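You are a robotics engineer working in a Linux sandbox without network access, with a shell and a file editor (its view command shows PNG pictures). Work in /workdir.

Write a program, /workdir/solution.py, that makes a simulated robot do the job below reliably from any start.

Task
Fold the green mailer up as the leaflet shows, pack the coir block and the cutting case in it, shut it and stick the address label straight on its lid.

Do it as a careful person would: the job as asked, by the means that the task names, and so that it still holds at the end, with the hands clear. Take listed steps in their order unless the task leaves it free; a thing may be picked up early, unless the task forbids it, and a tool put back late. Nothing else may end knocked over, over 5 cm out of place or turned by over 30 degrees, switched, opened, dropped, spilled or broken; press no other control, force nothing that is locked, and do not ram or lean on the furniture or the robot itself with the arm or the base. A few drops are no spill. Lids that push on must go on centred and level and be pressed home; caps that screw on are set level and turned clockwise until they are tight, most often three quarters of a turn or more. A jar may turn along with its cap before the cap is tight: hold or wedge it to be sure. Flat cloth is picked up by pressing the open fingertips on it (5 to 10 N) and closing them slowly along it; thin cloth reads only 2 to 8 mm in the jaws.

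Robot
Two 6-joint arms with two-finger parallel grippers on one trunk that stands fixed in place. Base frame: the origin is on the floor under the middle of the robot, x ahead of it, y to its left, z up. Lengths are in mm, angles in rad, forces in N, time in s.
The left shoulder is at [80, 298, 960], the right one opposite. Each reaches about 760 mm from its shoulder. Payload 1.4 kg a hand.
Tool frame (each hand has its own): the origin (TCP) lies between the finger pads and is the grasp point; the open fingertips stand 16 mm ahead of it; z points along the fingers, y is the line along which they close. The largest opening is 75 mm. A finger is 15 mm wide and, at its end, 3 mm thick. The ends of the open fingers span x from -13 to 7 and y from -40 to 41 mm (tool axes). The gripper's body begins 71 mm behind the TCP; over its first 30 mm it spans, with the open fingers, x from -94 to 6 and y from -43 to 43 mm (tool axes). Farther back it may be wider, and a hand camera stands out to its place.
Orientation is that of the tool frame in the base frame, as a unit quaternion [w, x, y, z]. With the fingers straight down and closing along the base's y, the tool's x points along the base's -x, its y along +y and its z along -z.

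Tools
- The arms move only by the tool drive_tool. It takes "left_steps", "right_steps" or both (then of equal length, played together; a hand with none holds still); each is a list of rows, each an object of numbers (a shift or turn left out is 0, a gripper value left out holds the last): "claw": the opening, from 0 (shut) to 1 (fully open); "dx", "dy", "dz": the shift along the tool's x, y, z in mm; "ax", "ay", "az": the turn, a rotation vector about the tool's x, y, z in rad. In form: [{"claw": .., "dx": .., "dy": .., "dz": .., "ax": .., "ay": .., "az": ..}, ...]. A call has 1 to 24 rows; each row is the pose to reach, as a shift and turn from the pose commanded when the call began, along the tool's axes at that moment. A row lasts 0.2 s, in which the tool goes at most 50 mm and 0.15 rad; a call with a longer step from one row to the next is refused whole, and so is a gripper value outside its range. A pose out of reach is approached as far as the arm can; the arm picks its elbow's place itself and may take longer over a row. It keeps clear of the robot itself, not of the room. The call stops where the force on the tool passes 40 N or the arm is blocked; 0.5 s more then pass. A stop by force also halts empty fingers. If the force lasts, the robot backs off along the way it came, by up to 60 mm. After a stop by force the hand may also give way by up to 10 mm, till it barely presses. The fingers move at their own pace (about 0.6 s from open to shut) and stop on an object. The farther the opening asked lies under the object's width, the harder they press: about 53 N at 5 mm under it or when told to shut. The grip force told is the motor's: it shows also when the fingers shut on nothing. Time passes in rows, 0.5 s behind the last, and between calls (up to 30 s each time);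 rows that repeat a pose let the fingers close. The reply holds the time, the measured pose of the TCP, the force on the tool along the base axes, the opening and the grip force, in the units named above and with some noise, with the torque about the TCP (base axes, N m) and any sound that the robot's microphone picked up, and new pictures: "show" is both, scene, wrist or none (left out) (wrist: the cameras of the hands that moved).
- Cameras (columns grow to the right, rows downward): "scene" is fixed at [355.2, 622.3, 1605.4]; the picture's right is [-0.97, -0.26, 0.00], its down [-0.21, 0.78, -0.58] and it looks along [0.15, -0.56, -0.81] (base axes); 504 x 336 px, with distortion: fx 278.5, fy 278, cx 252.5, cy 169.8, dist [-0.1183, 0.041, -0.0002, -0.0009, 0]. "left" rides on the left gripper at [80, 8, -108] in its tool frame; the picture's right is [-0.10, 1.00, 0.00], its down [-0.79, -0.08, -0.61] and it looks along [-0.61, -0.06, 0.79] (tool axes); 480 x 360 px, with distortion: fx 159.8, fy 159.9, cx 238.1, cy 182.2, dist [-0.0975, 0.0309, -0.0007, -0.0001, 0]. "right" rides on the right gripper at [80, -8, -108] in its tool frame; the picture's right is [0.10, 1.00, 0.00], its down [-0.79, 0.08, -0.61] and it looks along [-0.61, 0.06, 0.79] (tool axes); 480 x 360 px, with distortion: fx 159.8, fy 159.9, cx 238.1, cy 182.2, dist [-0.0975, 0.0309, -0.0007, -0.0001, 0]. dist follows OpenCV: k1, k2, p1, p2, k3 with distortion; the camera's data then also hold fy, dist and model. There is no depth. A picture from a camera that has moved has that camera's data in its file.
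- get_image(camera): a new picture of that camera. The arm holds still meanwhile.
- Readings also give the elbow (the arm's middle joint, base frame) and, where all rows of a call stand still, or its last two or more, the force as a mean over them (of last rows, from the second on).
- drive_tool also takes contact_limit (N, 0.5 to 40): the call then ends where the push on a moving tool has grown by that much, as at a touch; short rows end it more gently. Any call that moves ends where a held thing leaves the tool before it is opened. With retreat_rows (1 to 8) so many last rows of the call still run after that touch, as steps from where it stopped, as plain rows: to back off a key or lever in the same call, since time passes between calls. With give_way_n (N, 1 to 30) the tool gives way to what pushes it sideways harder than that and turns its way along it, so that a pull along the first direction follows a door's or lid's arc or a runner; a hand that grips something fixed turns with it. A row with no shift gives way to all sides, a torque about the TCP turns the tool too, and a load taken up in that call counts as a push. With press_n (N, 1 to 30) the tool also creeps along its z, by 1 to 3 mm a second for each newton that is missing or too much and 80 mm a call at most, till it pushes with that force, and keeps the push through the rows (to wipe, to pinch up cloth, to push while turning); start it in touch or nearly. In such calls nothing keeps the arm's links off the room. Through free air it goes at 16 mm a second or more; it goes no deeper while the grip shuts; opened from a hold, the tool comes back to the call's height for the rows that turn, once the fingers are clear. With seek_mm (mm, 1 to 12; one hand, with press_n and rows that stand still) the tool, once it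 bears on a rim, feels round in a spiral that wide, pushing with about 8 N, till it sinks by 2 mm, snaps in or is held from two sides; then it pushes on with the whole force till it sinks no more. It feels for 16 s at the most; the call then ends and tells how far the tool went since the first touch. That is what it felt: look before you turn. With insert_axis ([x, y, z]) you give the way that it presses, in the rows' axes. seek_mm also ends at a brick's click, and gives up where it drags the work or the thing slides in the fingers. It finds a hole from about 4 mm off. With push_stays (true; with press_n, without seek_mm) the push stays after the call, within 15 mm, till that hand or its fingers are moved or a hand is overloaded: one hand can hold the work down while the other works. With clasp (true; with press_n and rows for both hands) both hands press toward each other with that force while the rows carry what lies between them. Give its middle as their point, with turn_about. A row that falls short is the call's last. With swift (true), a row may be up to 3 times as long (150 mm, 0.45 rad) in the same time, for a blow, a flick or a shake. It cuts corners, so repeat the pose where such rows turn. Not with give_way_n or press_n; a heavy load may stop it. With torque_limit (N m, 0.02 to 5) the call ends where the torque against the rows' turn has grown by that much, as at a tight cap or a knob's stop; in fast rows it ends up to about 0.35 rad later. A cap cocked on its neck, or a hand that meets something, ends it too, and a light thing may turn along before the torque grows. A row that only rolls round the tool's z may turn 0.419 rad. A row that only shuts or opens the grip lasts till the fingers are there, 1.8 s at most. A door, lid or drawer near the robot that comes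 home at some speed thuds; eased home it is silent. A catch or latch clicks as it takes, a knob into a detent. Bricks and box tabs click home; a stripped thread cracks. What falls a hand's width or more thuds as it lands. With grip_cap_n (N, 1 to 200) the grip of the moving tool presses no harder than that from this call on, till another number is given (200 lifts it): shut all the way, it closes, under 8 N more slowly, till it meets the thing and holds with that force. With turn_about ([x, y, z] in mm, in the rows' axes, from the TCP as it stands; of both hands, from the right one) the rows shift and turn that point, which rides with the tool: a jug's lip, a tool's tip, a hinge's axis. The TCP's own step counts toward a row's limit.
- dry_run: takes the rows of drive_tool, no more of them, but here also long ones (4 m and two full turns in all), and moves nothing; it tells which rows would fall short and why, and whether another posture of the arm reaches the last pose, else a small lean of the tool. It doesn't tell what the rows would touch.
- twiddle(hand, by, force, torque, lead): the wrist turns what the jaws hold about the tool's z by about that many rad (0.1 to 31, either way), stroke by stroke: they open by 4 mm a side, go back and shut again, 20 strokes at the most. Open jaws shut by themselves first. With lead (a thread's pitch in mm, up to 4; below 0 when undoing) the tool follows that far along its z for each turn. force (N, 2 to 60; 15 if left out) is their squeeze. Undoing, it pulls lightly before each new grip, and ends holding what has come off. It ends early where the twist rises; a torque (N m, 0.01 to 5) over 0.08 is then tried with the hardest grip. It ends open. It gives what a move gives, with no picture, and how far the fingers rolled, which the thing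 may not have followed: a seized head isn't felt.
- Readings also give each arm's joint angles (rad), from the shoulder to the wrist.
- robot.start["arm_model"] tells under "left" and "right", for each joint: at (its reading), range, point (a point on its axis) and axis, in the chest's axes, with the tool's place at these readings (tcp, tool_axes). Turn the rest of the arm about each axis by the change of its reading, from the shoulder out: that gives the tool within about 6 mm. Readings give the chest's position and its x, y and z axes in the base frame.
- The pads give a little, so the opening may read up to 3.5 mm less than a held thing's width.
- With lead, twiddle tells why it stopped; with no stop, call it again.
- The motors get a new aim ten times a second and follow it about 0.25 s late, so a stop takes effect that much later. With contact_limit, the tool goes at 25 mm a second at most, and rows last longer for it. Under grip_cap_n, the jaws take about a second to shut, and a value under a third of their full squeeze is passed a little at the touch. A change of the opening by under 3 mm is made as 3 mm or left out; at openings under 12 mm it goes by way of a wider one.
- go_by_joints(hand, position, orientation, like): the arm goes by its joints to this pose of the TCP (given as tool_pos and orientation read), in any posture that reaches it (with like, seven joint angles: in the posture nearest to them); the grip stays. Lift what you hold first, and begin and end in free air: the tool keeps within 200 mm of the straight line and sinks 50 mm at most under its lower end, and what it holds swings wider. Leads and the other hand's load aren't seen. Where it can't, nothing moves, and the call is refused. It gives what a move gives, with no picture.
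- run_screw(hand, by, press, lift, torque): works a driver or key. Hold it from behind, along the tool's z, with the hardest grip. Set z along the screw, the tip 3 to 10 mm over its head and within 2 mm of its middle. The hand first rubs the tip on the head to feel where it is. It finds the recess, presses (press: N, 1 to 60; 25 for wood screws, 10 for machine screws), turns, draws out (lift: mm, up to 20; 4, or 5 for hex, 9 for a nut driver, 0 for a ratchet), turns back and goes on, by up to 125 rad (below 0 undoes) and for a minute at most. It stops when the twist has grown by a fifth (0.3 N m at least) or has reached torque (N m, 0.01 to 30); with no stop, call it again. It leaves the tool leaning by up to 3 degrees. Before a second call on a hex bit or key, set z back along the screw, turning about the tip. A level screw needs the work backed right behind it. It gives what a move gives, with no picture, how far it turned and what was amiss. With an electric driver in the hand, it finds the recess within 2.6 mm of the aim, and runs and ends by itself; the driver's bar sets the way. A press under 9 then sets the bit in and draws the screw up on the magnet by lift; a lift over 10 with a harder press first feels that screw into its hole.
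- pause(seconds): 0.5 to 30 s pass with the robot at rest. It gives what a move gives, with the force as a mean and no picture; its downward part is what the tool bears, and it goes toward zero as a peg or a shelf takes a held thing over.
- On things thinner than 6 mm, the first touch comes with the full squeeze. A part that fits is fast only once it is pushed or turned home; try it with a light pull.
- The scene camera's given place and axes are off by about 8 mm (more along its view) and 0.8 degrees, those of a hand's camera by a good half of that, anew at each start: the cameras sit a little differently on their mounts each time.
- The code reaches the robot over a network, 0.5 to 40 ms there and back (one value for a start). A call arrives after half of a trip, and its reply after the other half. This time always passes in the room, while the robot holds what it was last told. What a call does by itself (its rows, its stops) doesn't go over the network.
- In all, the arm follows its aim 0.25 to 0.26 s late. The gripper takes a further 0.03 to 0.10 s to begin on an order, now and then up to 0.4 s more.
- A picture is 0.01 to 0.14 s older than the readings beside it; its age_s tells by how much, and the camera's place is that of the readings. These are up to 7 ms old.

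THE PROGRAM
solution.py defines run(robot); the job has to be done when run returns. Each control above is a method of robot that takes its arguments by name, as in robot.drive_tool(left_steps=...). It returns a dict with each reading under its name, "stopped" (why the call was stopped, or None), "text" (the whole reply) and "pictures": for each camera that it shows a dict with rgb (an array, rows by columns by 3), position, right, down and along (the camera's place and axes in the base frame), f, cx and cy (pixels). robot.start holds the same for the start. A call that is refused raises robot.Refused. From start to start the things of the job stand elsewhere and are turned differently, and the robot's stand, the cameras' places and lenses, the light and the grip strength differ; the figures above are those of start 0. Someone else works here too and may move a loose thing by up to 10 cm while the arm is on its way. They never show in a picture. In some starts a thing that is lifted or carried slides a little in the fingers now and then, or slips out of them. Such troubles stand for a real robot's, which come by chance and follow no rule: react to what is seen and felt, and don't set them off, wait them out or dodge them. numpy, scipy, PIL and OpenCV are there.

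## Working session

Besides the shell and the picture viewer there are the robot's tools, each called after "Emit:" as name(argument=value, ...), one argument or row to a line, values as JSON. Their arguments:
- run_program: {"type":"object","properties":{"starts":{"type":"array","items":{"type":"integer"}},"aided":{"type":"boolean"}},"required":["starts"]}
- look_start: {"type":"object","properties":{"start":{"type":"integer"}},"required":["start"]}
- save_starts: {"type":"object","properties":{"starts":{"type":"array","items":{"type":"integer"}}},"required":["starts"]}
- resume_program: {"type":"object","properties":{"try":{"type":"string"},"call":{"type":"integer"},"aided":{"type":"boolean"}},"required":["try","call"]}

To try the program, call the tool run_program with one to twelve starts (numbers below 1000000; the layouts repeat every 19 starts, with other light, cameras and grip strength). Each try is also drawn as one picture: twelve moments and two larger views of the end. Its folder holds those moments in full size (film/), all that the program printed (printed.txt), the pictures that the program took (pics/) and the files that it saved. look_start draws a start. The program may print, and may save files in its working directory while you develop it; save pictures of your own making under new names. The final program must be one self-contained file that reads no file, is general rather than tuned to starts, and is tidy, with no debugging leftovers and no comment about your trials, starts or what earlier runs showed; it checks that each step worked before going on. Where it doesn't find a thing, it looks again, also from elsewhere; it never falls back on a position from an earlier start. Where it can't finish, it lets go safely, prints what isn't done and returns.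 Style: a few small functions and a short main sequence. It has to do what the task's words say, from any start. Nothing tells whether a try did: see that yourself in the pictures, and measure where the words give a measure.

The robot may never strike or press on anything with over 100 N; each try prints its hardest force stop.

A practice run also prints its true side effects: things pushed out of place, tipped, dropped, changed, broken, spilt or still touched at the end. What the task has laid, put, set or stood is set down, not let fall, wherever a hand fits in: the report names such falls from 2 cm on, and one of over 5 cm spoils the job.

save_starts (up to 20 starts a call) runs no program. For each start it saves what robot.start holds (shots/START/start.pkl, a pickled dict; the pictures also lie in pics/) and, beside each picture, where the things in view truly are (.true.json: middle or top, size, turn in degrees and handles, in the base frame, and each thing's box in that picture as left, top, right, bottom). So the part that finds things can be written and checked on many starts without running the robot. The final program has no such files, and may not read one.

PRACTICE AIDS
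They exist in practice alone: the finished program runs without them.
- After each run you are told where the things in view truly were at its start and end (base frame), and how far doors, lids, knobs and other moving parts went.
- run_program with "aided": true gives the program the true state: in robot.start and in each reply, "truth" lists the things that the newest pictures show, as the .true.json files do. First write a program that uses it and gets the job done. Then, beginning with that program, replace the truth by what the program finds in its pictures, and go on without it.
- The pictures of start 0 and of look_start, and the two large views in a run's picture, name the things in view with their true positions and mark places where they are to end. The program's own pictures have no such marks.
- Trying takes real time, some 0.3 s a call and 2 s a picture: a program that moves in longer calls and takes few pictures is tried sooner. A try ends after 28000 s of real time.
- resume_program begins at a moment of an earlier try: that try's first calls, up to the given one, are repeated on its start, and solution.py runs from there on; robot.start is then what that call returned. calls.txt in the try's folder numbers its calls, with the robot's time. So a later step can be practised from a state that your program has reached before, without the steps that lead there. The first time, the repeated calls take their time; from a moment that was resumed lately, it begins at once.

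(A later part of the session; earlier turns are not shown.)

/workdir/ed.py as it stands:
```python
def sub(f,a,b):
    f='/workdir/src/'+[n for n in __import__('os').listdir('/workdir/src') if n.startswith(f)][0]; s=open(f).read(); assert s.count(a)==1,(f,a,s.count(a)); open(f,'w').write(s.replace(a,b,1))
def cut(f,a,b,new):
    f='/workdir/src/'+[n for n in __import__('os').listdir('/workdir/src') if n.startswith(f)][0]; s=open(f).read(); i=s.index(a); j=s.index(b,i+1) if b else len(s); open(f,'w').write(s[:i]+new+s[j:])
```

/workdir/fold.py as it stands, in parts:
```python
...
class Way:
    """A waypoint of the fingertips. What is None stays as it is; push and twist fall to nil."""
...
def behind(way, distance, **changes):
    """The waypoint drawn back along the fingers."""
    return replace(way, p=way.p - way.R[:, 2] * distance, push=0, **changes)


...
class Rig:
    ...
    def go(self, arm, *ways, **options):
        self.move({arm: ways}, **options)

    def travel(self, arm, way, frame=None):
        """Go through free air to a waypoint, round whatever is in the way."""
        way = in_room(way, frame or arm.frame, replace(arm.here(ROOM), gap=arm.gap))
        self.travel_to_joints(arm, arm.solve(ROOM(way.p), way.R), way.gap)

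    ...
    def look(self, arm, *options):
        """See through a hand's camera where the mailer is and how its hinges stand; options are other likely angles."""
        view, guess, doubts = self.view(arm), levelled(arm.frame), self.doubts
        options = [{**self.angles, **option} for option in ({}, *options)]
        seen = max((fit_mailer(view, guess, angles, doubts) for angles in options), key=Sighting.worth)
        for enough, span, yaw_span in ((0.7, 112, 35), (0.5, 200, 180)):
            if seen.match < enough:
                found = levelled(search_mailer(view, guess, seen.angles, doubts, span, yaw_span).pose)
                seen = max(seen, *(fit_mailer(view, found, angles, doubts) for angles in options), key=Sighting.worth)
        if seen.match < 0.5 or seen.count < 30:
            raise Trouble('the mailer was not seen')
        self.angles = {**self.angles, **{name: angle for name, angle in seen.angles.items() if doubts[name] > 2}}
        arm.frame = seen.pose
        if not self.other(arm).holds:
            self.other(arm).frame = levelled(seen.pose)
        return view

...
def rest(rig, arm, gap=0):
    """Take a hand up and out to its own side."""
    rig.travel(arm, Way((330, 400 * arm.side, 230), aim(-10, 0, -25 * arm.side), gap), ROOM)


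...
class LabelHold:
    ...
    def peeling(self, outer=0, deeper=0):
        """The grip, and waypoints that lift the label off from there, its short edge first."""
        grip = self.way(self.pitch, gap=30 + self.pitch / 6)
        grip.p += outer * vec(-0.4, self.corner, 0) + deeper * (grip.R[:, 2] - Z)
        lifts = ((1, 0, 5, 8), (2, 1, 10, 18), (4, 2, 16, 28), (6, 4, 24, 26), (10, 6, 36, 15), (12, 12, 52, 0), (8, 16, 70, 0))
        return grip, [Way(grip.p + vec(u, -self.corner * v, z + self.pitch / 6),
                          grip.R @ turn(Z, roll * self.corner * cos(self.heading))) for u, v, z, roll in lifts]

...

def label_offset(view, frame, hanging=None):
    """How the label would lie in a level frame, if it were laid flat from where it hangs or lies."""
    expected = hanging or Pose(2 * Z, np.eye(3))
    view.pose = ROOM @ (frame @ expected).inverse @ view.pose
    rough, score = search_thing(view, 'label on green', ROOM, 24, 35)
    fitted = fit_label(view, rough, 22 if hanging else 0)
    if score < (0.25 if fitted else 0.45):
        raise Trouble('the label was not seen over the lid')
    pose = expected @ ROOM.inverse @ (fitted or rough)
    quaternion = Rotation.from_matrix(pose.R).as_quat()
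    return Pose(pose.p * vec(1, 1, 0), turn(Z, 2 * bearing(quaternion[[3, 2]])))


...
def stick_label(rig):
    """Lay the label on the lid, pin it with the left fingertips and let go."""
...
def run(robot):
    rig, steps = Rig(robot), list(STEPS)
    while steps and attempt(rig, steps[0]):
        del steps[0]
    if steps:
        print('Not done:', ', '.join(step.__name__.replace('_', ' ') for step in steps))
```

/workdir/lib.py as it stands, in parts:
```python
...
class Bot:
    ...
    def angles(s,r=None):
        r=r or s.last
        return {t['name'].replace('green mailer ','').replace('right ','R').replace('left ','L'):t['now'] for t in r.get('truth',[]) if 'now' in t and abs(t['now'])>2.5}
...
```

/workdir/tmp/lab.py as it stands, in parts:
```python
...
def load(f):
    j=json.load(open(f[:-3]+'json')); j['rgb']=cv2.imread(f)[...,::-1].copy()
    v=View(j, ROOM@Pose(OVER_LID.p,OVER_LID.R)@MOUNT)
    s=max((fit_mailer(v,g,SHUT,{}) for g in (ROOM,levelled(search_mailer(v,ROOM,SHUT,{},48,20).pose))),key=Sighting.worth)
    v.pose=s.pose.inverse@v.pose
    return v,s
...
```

```bash
cd /workdir && cat > tmp/e.py <<'E'
from ed import *
sub('4_', """        for enough, span, yaw_span in ((0.7, 112, 35), (0.5, 200, 180)):
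""", """        widest = 70 if self.angles['lid'] > 60 else 180      # a shut mailer looks the same turned round
        for enough, span, yaw_span in ((0.7, 112, 35), (0.5, 200, widest)):
""")
sub('8q', """def label_offset(view, frame, hanging=None):""", """def return_label(rig):
    \"\"\"Lay the label back on its feeder.\"\"\"
    right, label = rig.right, rig.things['label']
    grip, lifts = rig.label_hold.peeling()
    rig.travel(right, lifts[-1], label)
    rig.go(right, *lifts[::-1], frame=label, step=6)
    right.holds = None
    rig.go(right, grip, Way(), behind(grip, 45), frame=label, step=6)
    rest(rig, right)


def label_offset(view, frame, hanging=None):""")
sub('9_', """    if steps:
        print('Not done""", """    if rig.right.holds == 'label':
        with suppress(Trouble):
            return_label(rig)
    if steps:
        print('Not done""")
E
PYTHONPATH=.:$PYTHONPATH python3 tmp/e.py && cat src/8p_lid.py && grep -n "def rest" -A14 src/*.py | head -30; ls runs/*/stick_label.pkl | tail -8
```

```text
# ---------------------------------------------------------------- packing and shutting

BLOCK_PLACE, CASE_PLACE = Pose(vec(-1, -8, 3), turn(Z, 90)), Pose(vec(-1, -6, 20), turn(Z, 97))


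def turn_for_packing(rig):
    """Turn the box so that its front faces the things and its lid is out of the wrist's way."""
    left = rig.left
    take_wall(rig, left)
    inside = [Way(vec(u, 0, z), aim(0, 0, 90)) for u, z in ((0, 7), (0, 80), (-110, 20))]
    rig.carry(left, best_spot(rig, flat(440, 170, -105), {left: inside + [on_wall(left), behind(on_wall(left), 70)]}))
    let_go(rig, left, 36, 60)


def look_inside(rig, name, place):
    """The pose of a thing in the box, or None if it is not seen there."""
    left = rig.left
    rig.travel(left, Way((-105, 0, 130), aim(0, 0, 90), gap=2 * SIZES[name][1] + 13))
    pose, score = search_thing(rig.look(left), 'packed ' + name, levelled(left.frame) @ place, 40)
    return pose if score > 0.38 and name not in rig.things else None


def fetch(rig, name, place):
    """Take a thing from the table and lay it into the box."""
    left, upright = rig.left, GRIPS[:2]
    before = levelled(left.frame) @ Pose(-110 * X, place.R)
    if plan_grip(rig, rig.things.get(name) or find_thing(rig, name), before, upright)[0] < 3:
        others = [rig.things[other].p for other in CONTENTS if other != name and other in rig.things]
        park(rig, name, max(parking_spots(rig), key=lambda spot: min([norm(spot.p - p) for p in others] + [99])))
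    pose, grip, before = hover(rig, name, before, upright)
    pick(rig, name, pose, grip)
    bring(rig, grip, pose, before)
    rig.go(left, Way((-105, 0, 76)), Way((*place.p[:2], 76)))
    rig.settle(left)
    set_down(rig, name, grip, Pose(left.frame(place.p + 3 * Y), before.R))


def shift(rig, name, pose, goal):
    """Set a thing right that lies in the box."""
    _, grip, goal = plan_grip(rig, goal, goal, GRIPS[:2])
    pose = Pose(pose.p, turn(Z, wrap(pose.yaw - goal.yaw, 180)) @ goal.R)
    rig.go(rig.left, Way(75 * Z, grip.R), frame=pose)
    pick(rig, name, pose, grip)
    rig.go(rig.left, Way(grip.p + 10 * Z), frame=pose, step=5)
    set_down(rig, name, grip, goal)


def pack(rig, name, place, leeway):
    """Lay a thing into the middle of the box, clear of where the lid's wings come down."""
    if look_inside(rig, name, place) is None:
        fetch(rig, name, place)
    for _ in range(3):
        pose = look_inside(rig, name, place)
        goal = levelled(rig.left.frame) @ place
        if pose is None or (abs(goal.inverse(pose.p)[:2]) < (leeway, 14)).all() and abs(wrap(pose.yaw - goal.yaw, 180)) < 15:
            return
        shift(rig, name, pose, goal)


def pack_block(rig):
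    pack(rig, 'coir block', BLOCK_PLACE, 14)


def pack_case(rig):
    pack(rig, 'cutting case', CASE_PLACE, 7)


def wing_tool(arm):
    lean = 77 if arm.side > 0 else 52
    return tool(vec(0, -arm.side * sin(lean), -cos(lean)), -Z)


def on_wing(arm, angle, force=0, behind_lid=7, r=33):
    """One finger leads a wing round to an angle, while the other keeps behind the upright lid."""
    along, inward = arm.side * Y * cos(angle) - X * sin(angle), -X * cos(angle) - arm.side * Y * sin(angle)
    finger = vec(51.5, 85 * arm.side, 108) + r * along - np.interp(angle, (0, 90), (4, 2)) * inward
    gap = max(53 + behind_lid - finger[0], 14)
    return Way(finger + X * gap / 2, wing_tool(arm), gap, force * inward)


def lid_frame(rig, arm):
    """The mailer's frame, shifted and tipped along with the lid from where that stands upright."""
    seen = card_points(arm.frame, rig.angles, vec(158, 0, 1.5)[None])[0]
    R = arm.frame.R @ turn(Y, -rig.angles['lid'] * (rig.angles['lid'] > 15))
    return Pose(seen - R @ vec(51.5, 0, 108), R)


def beside_lid(arm, **more):
    """The jaws round the lid's side, where its wing comes to lie."""
    return Way(vec(51.5, 60 * arm.side, 108), wing_tool(arm), **more)


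def take_lid(rig, arm):
    way = beside_lid(arm, gap=40)
    rig.travel(arm, behind(way, 88), lid_frame(rig, arm))
    rig.look(arm)
    rig.go(arm, behind(way, 80), way, frame=lid_frame(rig, arm))
    pinch(rig, arm, 'lid')
    rig.go(arm, Way(way.p))
    rig.bend({'lid': 0})


def squeezing(arm, gap):
    """Waypoints that lay a half folded wing against the lid and squeeze both together to a gap."""
    return [on_wing(arm, 145, 0, 5), on_wing(arm, 158, 0, 3), Way((52 - max(gap, 5) / 2, 54 * arm.side, 108), gap=gap), Way()]


def fold_wing(rig, arm, gap):
    """Fold a wing against the lid, which the other hand holds."""
    way = partial(on_wing, arm)
    rig.go(rig.other(arm), Way(push=-6 * Z))
    rig.travel(arm, behind(way(-18), 55), lid_frame(rig, arm))
    rig.look(arm)
    lid = lid_frame(rig, arm)
    rig.go(arm, behind(way(-18), 45), way(-18), frame=lid)
    rig.go(arm, way(0, 3.5), way(20, 3.5), frame=lid, step=8)
    for force in (3.5, 6, 8.5):
        rig.go(arm, way(45, force, r=35), frame=lid, step=8)
        if arm.lag[0] < 5:
            break
    rig.go(arm, *[way(angle, 4.5) for angle in (70, 90, 110)], way(130), frame=lid, step=8)
    rig.go(arm, *squeezing(arm, gap), frame=lid, step=8, grip_cap_n=25)
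    rig.pause(6)


def press_wings_in(rig):
    """Press both folded wings in at once, so that the box stays where it is, till the left one lies against the lid."""
    left, right = rig.arms
    for arm in rig.arms:
        rig.travel(arm, behind(on_wing(arm, 75), 55), lid_frame(rig, arm))
        rig.look(arm)
    lid = lid_frame(rig, left)
    rig.move({arm: [behind(on_wing(arm, 75), 45), on_wing(arm, 75), on_wing(arm, 90, 1), on_wing(arm, 110, 2),
                    on_wing(arm, 130, 2), *squeezing(arm, gap)] for arm, gap in ((left, 0), (right, 18))}, lid, 8, grip_cap_n=25)
    let_go(rig, right, 20)
    rest(rig, right)


def take_left_wing(rig):
    """Get the lid into the left hand, together with its wing, which is folded against it."""
    left, right = rig.arms
    if left.holds == 'lid':
        return
    if rig.angles['right wing'] > 45:
        press_wings_in(rig)
    else:
        take_lid(rig, right)
        if left.holds:
            let_go(rig, left, 36, 80)
        fold_wing(rig, left, 0)
    pinch(rig, left, 'lid', 5.9)
    rig.bend({'left wing': 172}, 1)
    if right.holds:
        let_go(rig, right, 30, 85)


def turn_for_shutting(rig):
    """Turn the box back, so that each hand has a wing on its side; dragged, it would shake its contents about."""
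    left = rig.left
    take_wall(rig, left)
    work = {arm: [behind(on_wing(arm, -18), 55), on_wing(arm, 90), on_wing(arm, 172)] for arm in rig.arms}
    work[left].append(on_wall(left))
    rig.carry(left, best_spot(rig, flat(445, 10, -2), work), lift=26)


def fold_wings(rig):
    right = rig.right
    take_left_wing(rig)
    fold_wing(rig, right, 18)
    let_go(rig, right, 20)
    rig.bend({'right wing': 94})
    review(rig, ['right wing'])
    if rig.angles['right wing'] < 45:
        raise Trouble('the right wing did not stay in')
    rig.bend({'right wing': 93}, 1)


def draw(rig, start, goal, R=None):
    """Draw what lies under a point in the box along with the right fingertips."""
    rig.go(rig.right, Way((*start[:2], 52), R), step=15)
    rig.go(rig.right, Way(start, push=-3 * Z), Way(goal, push=1.5 * unit(goal - start) - 3 * Z), Way((*goal[:2], 61)), step=4)


def centre_contents(rig):
    """Draw case and block back, should they have slid to where a wing or the flap comes down."""
    right, middle, block_drawn = rig.right, vec(-1, -4, 36), False
    for _ in range(5):
        rig.travel(right, Way((-15, -15, 115), aim(-30, -20, 75), gap=0))
        view = rig.view(right)
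        fits = [search_thing(view, 'packed cutting case', right.frame @ place, 28, 15) for place in (CASE_PLACE, CASE_PLACE @ HALF_TURN)]
        pose, score = max(fits, key=lambda fit: fit[1])
        start = right.frame.inverse(pose.p) * vec(1, 1, 0) + 36 * Z
        if score < 0.1 or norm(middle - start) < 12:
            break
        draw(rig, start, middle)
        if start[0] < -11 and not block_drawn:               # it goes the same way as the case
            block_drawn = True
            draw(rig, vec(-31, -8, 20), vec(-14, -8, 20), aim(-5, -25, 90))
    rest(rig, right)


def holding_lid(arm, angle, **more):
    hinge, R = vec(51.5, 0, 60.8), turn(Y, -angle)
    return Way(hinge + R @ vec(-2, 54 * arm.side, 47.2), R @ wing_tool(arm), **more)


def on_lid(lid, flap, r, lean, off=4, force=0):
    """The right fingertips on the flap (r > 0 from its hinge) or on the lid (r < 0)."""
    along, inward = swing(X, 90 + lid + flap * (r > 0))
    p = vec(51.5, 0, 60.8) + 99.4 * swing(X, 90 + lid)[0] + r * along - off * inward
    return Way(p, aim(-lean, -20, 75), 0, force * inward)


def press_flap(rig, stages, extra):
    """The right hand presses on the flap, while the left holds the lid against that."""
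    pushing = [on_lid(*stage, force=extra + (6 if stage[1] < 70 else 7.5)) for stage in stages]
    holding = [holding_lid(rig.left, stage[0]) for stage in stages]
    for push, hold in zip(pushing, holding):
        against = -push.push * vec(1, 1, 0)
        hold.push, hold.twist = against - 4 * Z, np.cross(push.p - hold.p, against) * Z * 1.5
    rig.move({rig.left: holding, rig.right: pushing}, step=8)


def bend_flap(rig):
    """Bend the flap round and lower the lid with it, pressing harder where the flap does not follow."""
    extra = 0
    for stages in ([(45, 10, 44, 10), (45, 30, 44, 12)], [(45, 55, 43, 15)], [(42, 80, 42, 25)], [(40, 102, 41, 32), (40, 122, 40, 36)],
                   [(50, 122, 39, 38), (57, 122, 37, 40)], [(62, 120, 33, 40), (67, 116, 29, 40)]):
        press_flap(rig, stages, extra)
        while rig.right.lag @ unit(on_lid(*stages[-1], force=1).push) < -9:
            extra += 1.5
            if extra > 4.5:
                raise Trouble('the flap did not bend')
            press_flap(rig, stages[-1:], extra)


def tuck_flap(rig):
    """Bend the flap and lead it in behind the front wall."""
    left, right = rig.arms
    work = {left: [holding_lid(left, 0), holding_lid(left, 67), behind(holding_lid(left, 60), 100)],
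            right: [on_lid(45, 0, 44, 10, 50), on_lid(40, 116, 34, 36), on_lid(67, 116, 28, 40), on_lid(90, 0, -30, 10)]}
    take_left_wing(rig)
    rig.go(left, *[holding_lid(left, angle) for angle in np.linspace(rig.angles['lid'], 0, 4)[1:]], step=10)
    rig.bend({'lid': 0})
    rig.carry(left, best_spot(rig, flat(485, -5, 2), work, (60, 45, 20)))
    rig.go(left, *[holding_lid(left, angle, push=-5 * Z) for angle in (0, 15, 30, 45)], step=10)
    rig.bend({'lid': 45}, 8)
    rig.travel(right, on_lid(45, 0, 44, 10, 50))
    rig.look(right, *({'flap': angle} for angle in (0, 35, 75)))
    rig.go(right, on_lid(45, 0, 44, 10, 6), step=12)
    bend_flap(rig)
    rig.move({left: [holding_lid(left, 67, push=-4 * Z)], right: [on_lid(67, 100, 25, 40, 14)]})
    rig.go(right, Way((-65, 0, 125), aim(-25, -20, 75)), Way((-20, 0, 125)), on_lid(64, 0, -30, 10, 18), step=12)
    rig.bend({'lid': 66, 'flap': 103})
    rig.look(right, {'lid': 62, 'flap': 55})
    if rig.angles['flap'] < 85:
        raise Trouble('the flap did not go in')


def hand_over_lid(rig):
    """The right hand keeps the lid down, while the left lets its wing spring out over the contents."""
    left, right = rig.arms
    angle = 64 + np.clip(67 - rig.angles['lid'], -2, 3)
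    rig.go(right, on_lid(64, 0, -30, 10, force=1.5), step=6)
    rig.go(left, holding_lid(left, angle), step=4)
    left.holds = None
    out = holding_lid(left, angle, gap=14)
    rig.go(left, out, behind(out, 45, gap=24), behind(holding_lid(left, 60), 100), step=10)


def shut_lid(rig):
    """Tuck the flap, unless it is in, and press the lid home."""
    left, right = rig.arms
    if left.holds or rig.angles['lid'] < 60:
        tuck_flap(rig)
        hand_over_lid(rig)
    else:
        rig.travel(right, on_lid(rig.angles['lid'], 0, -30, 10, 25))
    ways = [on_lid(angle, 0, -30, 10, force=4) for angle in (75, 83, 90)]
    rig.go(right, *ways, on_lid(90, 0, -30, 10, force=8 + rig.tries), step=8)
    rig.pause(5)
    home = right.frame.inverse(right.pose(right.at).p)[2] < 64
    lift_off(rig, right, 80)
    rest(rig, left)
    rig.bend({'left wing': 100}, 1)
    rig.bend({'lid': 88, 'flap': 90})
    rig.look(right, {'lid': 66, 'flap': 103}, {'lid': 46, 'flap': 68})
    if not home or rig.angles['lid'] < 74:
        raise Trouble('the lid did not stay shut')
    rig.bend({'lid': 91, 'flap': 88}, 1)


src/5_calibrate.py:3:def rest(rig, arm, gap=0):
src/5_calibrate.py-4-    """Take a hand up and out to its own side."""
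src/5_calibrate.py-5-    rig.travel(arm, Way((330, 400 * arm.side, 230), aim(-10, 0, -25 * arm.side), gap), ROOM)
src/5_calibrate.py-6-
src/5_calibrate.py-7-
src/5_calibrate.py-8-def viewpoints(rig, arm, count=9):
src/5_calibrate.py-9-    """Widely different postures from which the hand's camera sees the blank."""
src/5_calibrate.py-10-    sight = unit(rig.random.normal(0, 0.6, (3000, 3)) * vec(1, 1, 0) - Z)
src/5_calibrate.py-11-    cameras = tool(sight, rig.random.normal(size=sight.shape)) @ turn(X, -12)
src/5_calibrate.py-12-    eyes = arm.frame(30 * X) - sight * rig.random.uniform(230, 340, (len(sight), 1))
src/5_calibrate.py-13-    q = arm.joints(eyes + cameras @ arm.mount.inverse.p, cameras @ arm.mount.inverse.R)
src/5_calibrate.py-14-    q = q[arm.reaches(q, 10)]
src/5_calibrate.py-15-    q = q[clearance(arm.spheres(q), cKDTree(rig.obstacles(arm))).min(1) > 55]
src/5_calibrate.py-16-    chosen = [arm.wanted]
src/5_calibrate.py-17-    while len(chosen) <= count:
runs/107_start54/stick_label.pkl
runs/107_start55/stick_label.pkl
runs/107_start56/stick_label.pkl
runs/107_start57/stick_label.pkl
runs/107_start59/stick_label.pkl
runs/108_start57/stick_label.pkl
runs/110_start57/stick_label.pkl
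runs/111_start57/stick_label.pkl
```

```bash
cd /workdir && for s in 54 55 56 59; do python3 -c "
import pickle;print($s, pickle.load(open('runs/107_start$s/stick_label.pkl','rb'))[1])"; grep -c TROUBLE runs/107_start$s/log.txt; done; ./b 'show=("return_label",), resume="107_start54/stick_label", hack="""
def lay_label(rig, hold):
    rig.travel(rig.right, hold.laying(80), levelled(rig.right.frame) @ hold.place)
    raise Trouble("forced")
_att = attempt
def attempt(rig, step):
    ok = _att(rig, step)
    if not ok:
        return_label(rig); rig.view(rig.right)
    return ok
"""'; tail -3 runs/107_start54/calls.txt
```

```text
54 381
1
55 357
1
56 354
0
59 376
1
421 868.3 s get_image
422 874.1 s drive_tool
423 875.7 s drive_tool
```

```bash
cd /workdir && sed -i 's#107_start54/stick_label#107_start56/stick_label#' solution.py && grep -n "^CFG" -A1 solution.py | head -3
```

```text
2165:CFG = dict(quiet=('travel','survey','rest','stroke','park','settle','pick','bring','set_down'), show=("return_label",), resume="107_start56/stick_label", hack="""
2166-def lay_label(rig, hold):
```

Emit:
resume_program(
  try="107_start56",
  call=354,
  aided=true,
)

```text
start 56: the program ran to its end; ended at 883 s after 73 calls; force stops 0; side effects: none; picture: runs/114_start56/film.png
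truly, at the start (base frame, mm): green mailer middle [359.0, 109.0, 736.0], turned -92.0 degrees; coir block middle [431.0, 440.0, 743.0], turned 115.0 degrees; green mailer inside top [363.0, 108.0, 738.0], turned -92.0 degrees; cutting case middle [594.0, 414.0, 743.0], turned -154.0 degrees; address label middle [438.0, -247.0, 810.0], turned -93.0 degrees; green mailer right front ear middle [276.0, -4.0, 736.0], turned to -0.0 degrees (shut 90.0, open 0.0); green mailer right outer wall middle [355.0, -17.0, 736.0], turned to -0.0 degrees (shut 90.0, open 0.0); green mailer front wall middle [278.0, 111.0, 736.0], turned to -0.0 degrees (shut 90.0, open 0.0); green mailer right wall top middle [354.0, -50.0, 736.0], turned to -0.0 degrees (shut 90.0, open 0.0); green mailer right inner wall middle [353.0, -82.0, 736.0], turned to -0.0 degrees (shut 90.0, open 0.0); green mailer right back ear middle [435.0, -9.0, 736.0], turned to 0.0 degrees (shut 90.0, open 0.0); green mailer back wall middle [440.0, 106.0, 736.0], turned to -0.0 degrees (shut 90.0, open 0.0); green mailer left front ear middle [283.0, 226.0, 736.0], turned to -0.0 degrees (shut 90.0, open 0.0); green mailer left outer wall middle [362.0, 234.0, 736.0], turned to -0.0 degrees (shut 90.0, open 0.0); green mailer right lid wing middle [516.0, -2.0, 736.0], turned to 0.0 degrees (shut 90.0, open 0.0); green mailer lid middle [519.0, 104.0, 736.0], turned to -0.0 degrees (shut 90.0, open 0.0)
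truly, at the end (base frame, mm): green mailer middle [488.0, -56.0, 736.0], turned -90.0 degrees; coir block middle [488.0, -63.0, 746.0], turned -91.0 degrees; green mailer inside top [492.0, -56.0, 738.0], turned -90.0 degrees; cutting case middle [488.0, -64.0, 763.0], turned -84.0 degrees; address label middle [441.0, -249.0, 810.0], turned -93.0 degrees; label feeder middle [486.0, -249.0, 772.0], turned -93.0 degrees; green mailer right wall top middle [488.0, -148.0, 796.0], turned to 89.2 degrees (shut 90.0, open 0.0); green mailer right front ear middle [458.0, -148.0, 765.0], turned to 89.4 degrees (shut 90.0, open 0.0); green mailer right outer wall middle [488.0, -152.0, 766.0], turned to 89.5 degrees (shut 90.0, open 0.0); green mailer right inner wall middle [488.0, -145.0, 767.0], turned to 90.1 degrees (shut 90.0, open 0.0); green mailer right lid wing middle [489.0, -139.0, 772.0], turned to 94.3 degrees (shut 90.0, open 0.0); green mailer right back ear middle [516.0, -148.0, 764.0], turned to 89.5 degrees (shut 90.0, open 0.0); green mailer front wall middle [436.0, -56.0, 766.0], turned to 89.1 degrees (shut 90.0, open 0.0); green mailer tuck flap middle [439.0, -56.0, 765.0], turned to 88.2 degrees (shut 90.0, open 0.0); green mailer lid middle [488.0, -56.0, 793.0], turned to 91.4 degrees (shut 90.0, open 0.0); green mailer left wall top middle [488.0, 37.0, 796.0], turned to 86.0 degrees (shut 90.0, open 0.0)
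truly, parts that move: green mailer right front ear turns from 90 (shut) to 0 (open) degrees: -0 at the start, -29.4 to 150.4 on the way, 89.4 at the end; green mailer right outer wall turns from 90 (shut) to 0 (open) degrees: -0 at the start, -0 to 90.4 on the way, 89.5 at the end; green mailer front wall turns from 90 (shut) to 0 (open) degrees: -0 at the start, -0 to 149.1 on the way, 89.1 at the end; green mailer right wall top turns from 90 (shut) to 0 (open) degrees: -0 at the start, -0.1 to 98.9 on the way, 89.2 at the end; green mailer right inner wall turns from 90 (shut) to 0 (open) degrees: -0 at the start, -0 to 110.6 on the way, 90.1 at the end; green mailer right back ear turns from 90 (shut) to 0 (open) degrees: 0 at the start, -6.3 to 161.8 on the way, 89.5 at the end; green mailer back wall turns from 90 (shut) to 0 (open) degrees: -0 at the start, -0 to 91.3 on the way, 91.3 at the end; green mailer left front ear turns from 90 (shut) to 0 (open) degrees: -0 at the start, -29.4 to 156 on the way, 89.4 at the end
stick_label: forced
stick_label: forced
stick_label: forced
stick_label: forced
stick_label: forced
GAVE UP stick_label
```

```bash
cd /workdir && ./build final && cp solution.py final_v2.py && grep -c "" solution.py
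```

```text
2163
```

Emit:
run_program(
  starts=[154,173,138,157,104,101,90,91,92,93,94,114],
)

```text
start 154: the program ran to its end; ended at 1087 s after 514 calls; force stops 0; side effects: none; picture: runs/115_start154/film.png
truly, at the start (base frame, mm): green mailer middle [387.0, 83.0, 736.0], turned -36.0 degrees; coir block middle [473.0, 383.0, 743.0], turned -163.0 degrees; green mailer inside top [390.0, 87.0, 738.0], turned -36.0 degrees; cutting case middle [344.0, 350.0, 743.0], turned -178.0 degrees; address label middle [283.0, -281.0, 810.0], turned -100.0 degrees; green mailer front wall middle [340.0, 18.0, 736.0], turned to 0.0 degrees (shut 90.0, open 0.0); green mailer left front ear middle [247.0, 86.0, 736.0], turned to -0.0 degrees (shut 90.0, open 0.0); green mailer right front ear middle [434.0, -48.0, 736.0], turned to -0.0 degrees (shut 90.0, open 0.0); green mailer left back ear middle [340.0, 215.0, 736.0], turned to 0.0 degrees (shut 90.0, open 0.0); green mailer left outer wall middle [285.0, 157.0, 736.0], turned to -0.0 degrees (shut 90.0, open 0.0); green mailer left inner wall middle [233.0, 194.0, 736.0], turned to -0.0 degrees (shut 90.0, open 0.0); green mailer left wall top middle [258.0, 176.0, 736.0], turned to -0.0 degrees (shut 90.0, open 0.0); green mailer left lid wing middle [395.0, 276.0, 736.0], turned to 0.0 degrees (shut 90.0, open 0.0); green mailer right outer wall middle [489.0, 10.0, 736.0], turned to -0.0 degrees (shut 90.0, open 0.0); label feeder middle [330.0, -289.0, 772.0], turned -100.0 degrees; green mailer right wall top middle [516.0, -9.0, 736.0], turned to -0.0 degrees (shut 90.0, open 0.0)
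truly, at the end (base frame, mm): green mailer inside top [481.0, -47.0, 738.0], turned -92.0 degrees; address label middle [478.0, -47.0, 795.0], turned -92.0 degrees; label feeder middle [330.0, -289.0, 772.0], turned -101.0 degrees; green mailer right wall top middle [475.0, -139.0, 796.0], turned to 84.7 degrees (shut 90.0, open 0.0); green mailer right outer wall middle [475.0, -143.0, 766.0], turned to 89.5 degrees (shut 90.0, open 0.0); green mailer right inner wall middle [475.0, -136.0, 767.0], turned to 94.5 degrees (shut 90.0, open 0.0); green mailer right lid wing middle [476.0, -131.0, 772.0], turned to 91.3 degrees (shut 90.0, open 0.0); green mailer left wall top middle [480.0, 46.0, 796.0], turned to 84.6 degrees (shut 90.0, open 0.0); green mailer front wall middle [425.0, -45.0, 766.0], turned to 89.3 degrees (shut 90.0, open 0.0); green mailer tuck flap middle [428.0, -45.0, 765.0], turned to 88.1 degrees (shut 90.0, open 0.0); green mailer lid middle [478.0, -47.0, 793.0], turned to 91.5 degrees (shut 90.0, open 0.0); green mailer left front ear middle [450.0, 47.0, 765.0], turned to 89.4 degrees (shut 90.0, open 0.0); green mailer left outer wall middle [480.0, 49.0, 766.0], turned to 89.6 degrees (shut 90.0, open 0.0); green mailer left inner wall middle [480.0, 42.0, 767.0], turned to 94.7 degrees (shut 90.0, open 0.0)
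truly, parts that move: green mailer front wall turns from 90 (shut) to 0 (open) degrees: 0 at the start, 0 to 148.8 on the way, 89.3 at the end; green mailer left front ear turns from 90 (shut) to 0 (open) degrees: -0 at the start, -28.3 to 155.2 on the way, 89.4 at the end; green mailer right front ear turns from 90 (shut) to 0 (open) degrees: -0 at the start, -28.3 to 152.6 on the way, 89.4 at the end; green mailer left back ear turns from 90 (shut) to 0 (open) degrees: 0 at the start, -1.2 to 155.6 on the way, 89.5 at the end; green mailer left outer wall turns from 90 (shut) to 0 (open) degrees: -0 at the start, -6.4 to 90.4 on the way, 89.6 at the end; green mailer left inner wall turns from 90 (shut) to 0 (open) degrees: -0 at the start, -0.1 to 109.5 on the way, 94.7 at the end; green mailer left wall top turns from 90 (shut) to 0 (open) degrees: -0 at the start, -0.2 to 99.1 on the way, 84.6 at the end; green mailer left lid wing turns from 90 (shut) to 0 (open) degrees: 0 at the start, 0 to 172 on the way, 103.3 at the end
fold_right_side: the flap has slid in the left hand
fold_right_side: the flap has slid in the left hand

start 173: the program ran to its end; ended at 951 s after 452 calls; force stops 0; side effects: none; picture: runs/115_start173/film.png
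truly, at the start (base frame, mm): green mailer middle [387.0, 84.0, 736.0], turned -36.0 degrees; coir block middle [473.0, 383.0, 743.0], turned -163.0 degrees; green mailer inside top [390.0, 87.0, 738.0], turned -36.0 degrees; cutting case middle [344.0, 350.0, 743.0], turned -178.0 degrees; address label middle [283.0, -280.0, 810.0], turned -100.0 degrees; green mailer front wall middle [340.0, 18.0, 736.0], turned to 0.0 degrees (shut 90.0, open 0.0); green mailer left front ear middle [247.0, 86.0, 736.0], turned to -0.0 degrees (shut 90.0, open 0.0); green mailer left back ear middle [340.0, 215.0, 736.0], turned to 0.0 degrees (shut 90.0, open 0.0); green mailer right front ear middle [434.0, -48.0, 736.0], turned to -0.0 degrees (shut 90.0, open 0.0); green mailer left inner wall middle [232.0, 194.0, 736.0], turned to -0.0 degrees (shut 90.0, open 0.0); green mailer left wall top middle [258.0, 176.0, 736.0], turned to -0.0 degrees (shut 90.0, open 0.0); green mailer left lid wing middle [395.0, 276.0, 736.0], turned to 0.0 degrees (shut 90.0, open 0.0); green mailer left outer wall middle [285.0, 157.0, 736.0], turned to -0.0 degrees (shut 90.0, open 0.0); green mailer right outer wall middle [489.0, 11.0, 736.0], turned to -0.0 degrees (shut 90.0, open 0.0); green mailer back wall middle [434.0, 150.0, 736.0], turned to -0.0 degrees (shut 90.0, open 0.0); label feeder middle [330.0, -289.0, 772.0], turned -100.0 degrees
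truly, at the end (base frame, mm): green mailer inside top [482.0, -49.0, 738.0], turned -86.0 degrees; address label middle [478.0, -47.0, 795.0], turned -83.0 degrees; label feeder middle [330.0, -289.0, 772.0], turned -100.0 degrees; green mailer right wall top middle [485.0, -141.0, 796.0], turned to 87.0 degrees (shut 90.0, open 0.0); green mailer right front ear middle [456.0, -143.0, 765.0], turned to 89.4 degrees (shut 90.0, open 0.0); green mailer right outer wall middle [485.0, -145.0, 766.0], turned to 89.5 degrees (shut 90.0, open 0.0); green mailer right inner wall middle [485.0, -137.0, 767.0], turned to 92.3 degrees (shut 90.0, open 0.0); green mailer right lid wing middle [485.0, -132.0, 772.0], turned to 92.4 degrees (shut 90.0, open 0.0); green mailer front wall middle [426.0, -53.0, 766.0], turned to 89.3 degrees (shut 90.0, open 0.0); green mailer tuck flap middle [429.0, -53.0, 765.0], turned to 88.1 degrees (shut 90.0, open 0.0); green mailer left wall top middle [471.0, 44.0, 796.0], turned to 85.4 degrees (shut 90.0, open 0.0); green mailer lid middle [478.0, -49.0, 793.0], turned to 91.4 degrees (shut 90.0, open 0.0); green mailer left front ear middle [442.0, 41.0, 765.0], turned to 89.4 degrees (shut 90.0, open 0.0); green mailer left outer wall middle [471.0, 47.0, 766.0], turned to 89.5 degrees (shut 90.0, open 0.0); green mailer left inner wall middle [471.0, 40.0, 767.0], turned to 93.9 degrees (shut 90.0, open 0.0)
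truly, parts that move: green mailer front wall turns from 90 (shut) to 0 (open) degrees: 0 at the start, 0 to 149 on the way, 89.3 at the end; green mailer left front ear turns from 90 (shut) to 0 (open) degrees: -0 at the start, -29.3 to 156.6 on the way, 89.4 at the end; green mailer left back ear turns from 90 (shut) to 0 (open) degrees: 0 at the start, -1.2 to 154.6 on the way, 89.5 at the end; green mailer right front ear turns from 90 (shut) to 0 (open) degrees: -0 at the start, -29.3 to 152.1 on the way, 89.4 at the end; green mailer left inner wall turns from 90 (shut) to 0 (open) degrees: -0 at the start, -0 to 109.7 on the way, 93.9 at the end; green mailer left wall top turns from 90 (shut) to 0 (open) degrees: -0 at the start, -1.6 to 99.3 on the way, 85.4 at the end; green mailer left lid wing turns from 90 (shut) to 0 (open) degrees: 0 at the start, 0 to 172 on the way, 103.3 at the end; green mailer left outer wall turns from 90 (shut) to 0 (open) degrees: -0 at the start, -6.3 to 90.4 on the way, 89.5 at the end
pack_block: stopped in row 18 (left hand): the held thing left the tool; the commanded pose is now the measured one
pack_case: the fingers did not get round the cutting case

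start 138: the program ran to its end; ended at 917 s after 433 calls; force stops 0; side effects: none; picture: runs/115_start138/film.png
truly, at the start (base frame, mm): green mailer middle [384.0, 103.0, 736.0], turned -84.0 degrees; coir block middle [635.0, 342.0, 743.0], turned -144.0 degrees; green mailer inside top [388.0, 103.0, 738.0], turned -84.0 degrees; cutting case middle [537.0, 347.0, 743.0], turned 96.0 degrees; address label middle [350.0, -298.0, 810.0], turned -76.0 degrees; green mailer right front ear middle [317.0, -20.0, 736.0], turned to -0.0 degrees (shut 90.0, open 0.0); green mailer right inner wall middle [405.0, -86.0, 736.0], turned to -0.0 degrees (shut 90.0, open 0.0); green mailer right wall top middle [401.0, -54.0, 736.0], turned to -0.0 degrees (shut 90.0, open 0.0); green mailer right outer wall middle [398.0, -22.0, 736.0], turned to -0.0 degrees (shut 90.0, open 0.0); green mailer right back ear middle [476.0, -3.0, 736.0], turned to 0.0 degrees (shut 90.0, open 0.0); label feeder middle [397.0, -287.0, 772.0], turned -76.0 degrees; green mailer front wall middle [304.0, 94.0, 736.0], turned to 0.0 degrees (shut 90.0, open 0.0); green mailer back wall middle [465.0, 112.0, 736.0], turned to -0.0 degrees (shut 90.0, open 0.0); green mailer right lid wing middle [555.0, 15.0, 736.0], turned to 0.0 degrees (shut 90.0, open 0.0); green mailer left front ear middle [293.0, 209.0, 736.0], turned to -0.0 degrees (shut 90.0, open 0.0); green mailer lid middle [544.0, 120.0, 736.0], turned to -0.0 degrees (shut 90.0, open 0.0)
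truly, at the end (base frame, mm): green mailer inside top [492.0, -69.0, 738.0], turned -91.0 degrees; address label middle [492.0, -70.0, 795.0], turned -91.0 degrees; label feeder middle [397.0, -287.0, 772.0], turned -76.0 degrees; green mailer right wall top middle [486.0, -162.0, 796.0], turned to 87.2 degrees (shut 90.0, open 0.0); green mailer right outer wall middle [486.0, -165.0, 766.0], turned to 89.5 degrees (shut 90.0, open 0.0); green mailer right inner wall middle [486.0, -158.0, 767.0], turned to 92.1 degrees (shut 90.0, open 0.0); green mailer right lid wing middle [487.0, -153.0, 772.0], turned to 90.7 degrees (shut 90.0, open 0.0); green mailer front wall middle [436.0, -68.0, 766.0], turned to 89.3 degrees (shut 90.0, open 0.0); green mailer tuck flap middle [439.0, -68.0, 765.0], turned to 88.1 degrees (shut 90.0, open 0.0); green mailer lid middle [488.0, -69.0, 793.0], turned to 91.5 degrees (shut 90.0, open 0.0); green mailer left wall top middle [490.0, 24.0, 796.0], turned to 86.8 degrees (shut 90.0, open 0.0); green mailer back wall middle [539.0, -70.0, 766.0], turned to 91.2 degrees (shut 90.0, open 0.0)
truly, parts that move: green mailer right front ear turns from 90 (shut) to 0 (open) degrees: -0 at the start, -29.5 to 152.7 on the way, 89.4 at the end; green mailer right inner wall turns from 90 (shut) to 0 (open) degrees: -0 at the start, -0 to 111 on the way, 92.1 at the end; green mailer right wall top turns from 90 (shut) to 0 (open) degrees: -0 at the start, -0.1 to 99 on the way, 87.2 at the end; green mailer right outer wall turns from 90 (shut) to 0 (open) degrees: -0 at the start, -1.1 to 90.4 on the way, 89.5 at the end; green mailer right back ear turns from 90 (shut) to 0 (open) degrees: 0 at the start, -6.2 to 155.5 on the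 way, 89.4 at the end; green mailer front wall turns from 90 (shut) to 0 (open) degrees: 0 at the start, 0 to 149 on the way, 89.3 at the end; green mailer back wall turns from 90 (shut) to 0 (open) degrees: -0 at the start, -0 to 91.3 on the way, 91.2 at the end; green mailer right lid wing turns from 90 (shut) to 0 (open) degrees: 0 at the start, 0 to 154.3 on the way, 90.7 at the end
smooth_label: no free way for the right arm

start 157: the program ran to its end; ended at 908 s after 431 calls; force stops 0; side effects: none; picture: runs/115_start157/film.png
truly, at the start (base frame, mm): green mailer middle [384.0, 103.0, 736.0], turned -84.0 degrees; coir block middle [635.0, 342.0, 743.0], turned -144.0 degrees; green mailer inside top [388.0, 103.0, 738.0], turned -84.0 degrees; cutting case middle [537.0, 347.0, 743.0], turned 96.0 degrees; address label middle [350.0, -298.0, 810.0], turned -76.0 degrees; green mailer right front ear middle [317.0, -20.0, 736.0], turned to -0.0 degrees (shut 90.0, open 0.0); green mailer right outer wall middle [398.0, -22.0, 736.0], turned to -0.0 degrees (shut 90.0, open 0.0); green mailer right wall top middle [401.0, -54.0, 736.0], turned to -0.0 degrees (shut 90.0, open 0.0); green mailer right inner wall middle [405.0, -86.0, 736.0], turned to -0.0 degrees (shut 90.0, open 0.0); green mailer front wall middle [304.0, 94.0, 736.0], turned to 0.0 degrees (shut 90.0, open 0.0); green mailer left front ear middle [293.0, 209.0, 736.0], turned to -0.0 degrees (shut 90.0, open 0.0); green mailer left wall top middle [367.0, 260.0, 736.0], turned to -0.0 degrees (shut 90.0, open 0.0); green mailer left inner wall middle [364.0, 292.0, 736.0], turned to -0.0 degrees (shut 90.0, open 0.0); green mailer left outer wall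 middle [371.0, 228.0, 736.0], turned to -0.0 degrees (shut 90.0, open 0.0); green mailer right back ear middle [476.0, -3.0, 736.0], turned to 0.0 degrees (shut 90.0, open 0.0); green mailer left back ear middle [451.0, 226.0, 736.0], turned to 0.0 degrees (shut 90.0, open 0.0)
truly, at the end (base frame, mm): green mailer inside top [493.0, -68.0, 738.0], turned -91.0 degrees; address label middle [491.0, -69.0, 795.0], turned -91.0 degrees; label feeder middle [397.0, -287.0, 772.0], turned -76.0 degrees; green mailer right wall top middle [488.0, -161.0, 796.0], turned to 87.0 degrees (shut 90.0, open 0.0); green mailer right outer wall middle [488.0, -164.0, 766.0], turned to 89.5 degrees (shut 90.0, open 0.0); green mailer right inner wall middle [488.0, -157.0, 767.0], turned to 92.3 degrees (shut 90.0, open 0.0); green mailer right lid wing middle [489.0, -152.0, 772.0], turned to 91.1 degrees (shut 90.0, open 0.0); green mailer front wall middle [437.0, -67.0, 766.0], turned to 89.3 degrees (shut 90.0, open 0.0); green mailer tuck flap middle [440.0, -67.0, 765.0], turned to 88.1 degrees (shut 90.0, open 0.0); green mailer lid middle [489.0, -68.0, 793.0], turned to 91.5 degrees (shut 90.0, open 0.0); green mailer left wall top middle [490.0, 25.0, 796.0], turned to 87.4 degrees (shut 90.0, open 0.0); green mailer left front ear middle [461.0, 25.0, 765.0], turned to 89.4 degrees (shut 90.0, open 0.0)
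truly, parts that move: green mailer right front ear turns from 90 (shut) to 0 (open) degrees: -0 at the start, -30.4 to 152 on the way, 89.4 at the end; green mailer right outer wall turns from 90 (shut) to 0 (open) degrees: -0 at the start, -1.7 to 90.4 on the way, 89.5 at the end; green mailer right wall top turns from 90 (shut) to 0 (open) degrees: -0 at the start, -0.1 to 99.1 on the way, 87 at the end; green mailer right inner wall turns from 90 (shut) to 0 (open) degrees: -0 at the start, -0 to 109.5 on the way, 92.3 at the end; green mailer front wall turns from 90 (shut) to 0 (open) degrees: 0 at the start, 0 to 149.2 on the way, 89.3 at the end; green mailer left front ear turns from 90 (shut) to 0 (open) degrees: -0 at the start, -30.4 to 154.8 on the way, 89.4 at the end; green mailer left wall top turns from 90 (shut) to 0 (open) degrees: -0 at the start, -3.5 to 99.2 on the way, 87.4 at the end; green mailer left inner wall turns from 90 (shut) to 0 (open) degrees: -0 at the start, -1.7 to 109.2 on the way, 91.9 at the end
smooth_label: no free way for the right arm

start 104: the program ran to its end; ended at 896 s after 415 calls; force stops 0; side effects: none; picture: runs/115_start104/film.png
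truly, at the start (base frame, mm): green mailer middle [451.0, -16.0, 736.0], turned -31.0 degrees; coir block middle [349.0, 460.0, 743.0], turned 127.0 degrees; green mailer inside top [453.0, -13.0, 738.0], turned -31.0 degrees; cutting case middle [415.0, 337.0, 743.0], turned 20.0 degrees; address label middle [329.0, -313.0, 810.0], turned -102.0 degrees; green mailer left lid wing middle [443.0, 176.0, 736.0], turned to 0.0 degrees (shut 90.0, open 0.0); green mailer left front ear middle [311.0, -25.0, 736.0], turned to -0.0 degrees (shut 90.0, open 0.0); green mailer front wall middle [409.0, -85.0, 736.0], turned to 0.0 degrees (shut 90.0, open 0.0); green mailer left back ear middle [394.0, 111.0, 736.0], turned to 0.0 degrees (shut 90.0, open 0.0); green mailer left inner wall middle [288.0, 82.0, 736.0], turned to -0.0 degrees (shut 90.0, open 0.0); green mailer left outer wall middle [344.0, 49.0, 736.0], turned to -0.0 degrees (shut 90.0, open 0.0); green mailer left wall top middle [315.0, 66.0, 736.0], turned to -0.0 degrees (shut 90.0, open 0.0); label feeder middle [376.0, -323.0, 772.0], turned -102.0 degrees; green mailer right front ear middle [508.0, -144.0, 736.0], turned to -0.0 degrees (shut 90.0, open 0.0); green mailer lid middle [534.0, 121.0, 736.0], turned to -0.0 degrees (shut 90.0, open 0.0); green mailer tuck flap middle [573.0, 186.0, 736.0], turned to -0.0 degrees (shut 90.0, open 0.0)
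truly, at the end (base frame, mm): green mailer inside top [487.0, -47.0, 738.0], turned -91.0 degrees; address label middle [486.0, -50.0, 795.0], turned -91.0 degrees; label feeder middle [376.0, -323.0, 772.0], turned -102.0 degrees; green mailer right wall top middle [481.0, -140.0, 796.0], turned to 85.4 degrees (shut 90.0, open 0.0); green mailer right outer wall middle [481.0, -143.0, 766.0], turned to 89.5 degrees (shut 90.0, open 0.0); green mailer right inner wall middle [481.0, -136.0, 767.0], turned to 93.9 degrees (shut 90.0, open 0.0); green mailer right lid wing middle [482.0, -132.0, 772.0], turned to 89.4 degrees (shut 90.0, open 0.0); green mailer left wall top middle [485.0, 46.0, 796.0], turned to 88.0 degrees (shut 90.0, open 0.0); green mailer front wall middle [431.0, -46.0, 766.0], turned to 89.3 degrees (shut 90.0, open 0.0); green mailer tuck flap middle [434.0, -46.0, 765.0], turned to 88.2 degrees (shut 90.0, open 0.0); green mailer left front ear middle [456.0, 46.0, 765.0], turned to 89.4 degrees (shut 90.0, open 0.0); green mailer lid middle [483.0, -47.0, 793.0], turned to 91.3 degrees (shut 90.0, open 0.0); green mailer left outer wall middle [485.0, 49.0, 766.0], turned to 89.5 degrees (shut 90.0, open 0.0); green mailer left inner wall middle [485.0, 42.0, 767.0], turned to 91.3 degrees (shut 90.0, open 0.0)
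truly, parts that move: green mailer left lid wing turns from 90 (shut) to 0 (open) degrees: 0 at the start, 0 to 172 on the way, 103.3 at the end; green mailer left front ear turns from 90 (shut) to 0 (open) degrees: -0 at the start, -31.1 to 155.5 on the way, 89.4 at the end; green mailer front wall turns from 90 (shut) to 0 (open) degrees: 0 at the start, 0 to 149.5 on the way, 89.3 at the end; green mailer left back ear turns from 90 (shut) to 0 (open) degrees: 0 at the start, -1.3 to 153.6 on the way, 89.5 at the end; green mailer left inner wall turns from 90 (shut) to 0 (open) degrees: -0 at the start, -4.1 to 111.7 on the way, 91.3 at the end; green mailer left outer wall turns from 90 (shut) to 0 (open) degrees: -0 at the start, -5.2 to 90.4 on the way, 89.5 at the end; green mailer left wall top turns from 90 (shut) to 0 (open) degrees: -0 at the start, -4.3 to 99.3 on the way, 88 at the end; green mailer right front ear turns from 90 (shut) to 0 (open) degrees: -0 at the start, -31.1 to 152.1 on the way, 89.4 at the end

start 101: the program ran to its end; ended at 956 s after 448 calls; force stops 1, the hardest at 40 N; side effects: none; picture: runs/115_start101/film.png
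truly, at the start (base frame, mm): green mailer middle [459.0, 78.0, 736.0], turned -75.0 degrees; coir block middle [420.0, 384.0, 743.0], turned 107.0 degrees; green mailer inside top [463.0, 79.0, 738.0], turned -75.0 degrees; cutting case middle [588.0, 373.0, 743.0], turned -63.0 degrees; address label middle [423.0, -266.0, 810.0], turned -103.0 degrees; green mailer left inner wall middle [409.0, 261.0, 736.0], turned to -0.0 degrees (shut 90.0, open 0.0); green mailer left wall top middle [417.0, 231.0, 736.0], turned to -0.0 degrees (shut 90.0, open 0.0); green mailer left front ear middle [352.0, 168.0, 736.0], turned to -0.0 degrees (shut 90.0, open 0.0); green mailer left outer wall middle [426.0, 199.0, 736.0], turned to -0.0 degrees (shut 90.0, open 0.0); green mailer right front ear middle [412.0, -54.0, 736.0], turned to -0.0 degrees (shut 90.0, open 0.0); green mailer front wall middle [381.0, 57.0, 736.0], turned to 0.0 degrees (shut 90.0, open 0.0); green mailer left back ear middle [505.0, 210.0, 736.0], turned to 0.0 degrees (shut 90.0, open 0.0); green mailer right outer wall middle [492.0, -43.0, 736.0], turned to -0.0 degrees (shut 90.0, open 0.0); green mailer right wall top middle [501.0, -75.0, 736.0], turned to -0.0 degrees (shut 90.0, open 0.0); green mailer right inner wall middle [509.0, -106.0, 736.0], turned to -0.0 degrees (shut 90.0, open 0.0); green mailer left lid wing middle [586.0, 222.0, 736.0], turned to 0.0 degrees (shut 90.0, open 0.0)
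truly, at the end (base frame, mm): green mailer inside top [511.0, -73.0, 738.0], turned -90.0 degrees; address label middle [510.0, -74.0, 795.0], turned -90.0 degrees; label feeder middle [472.0, -276.0, 772.0], turned -106.0 degrees; green mailer right wall top middle [507.0, -165.0, 796.0], turned to 87.7 degrees (shut 90.0, open 0.0); green mailer right front ear middle [477.0, -165.0, 765.0], turned to 89.4 degrees (shut 90.0, open 0.0); green mailer right outer wall middle [507.0, -169.0, 766.0], turned to 89.5 degrees (shut 90.0, open 0.0); green mailer right inner wall middle [507.0, -161.0, 767.0], turned to 91.5 degrees (shut 90.0, open 0.0); green mailer right lid wing middle [508.0, -157.0, 772.0], turned to 90.7 degrees (shut 90.0, open 0.0); green mailer front wall middle [455.0, -72.0, 766.0], turned to 89.3 degrees (shut 90.0, open 0.0); green mailer tuck flap middle [458.0, -72.0, 765.0], turned to 88.1 degrees (shut 90.0, open 0.0); green mailer lid middle [508.0, -73.0, 793.0], turned to 91.5 degrees (shut 90.0, open 0.0)
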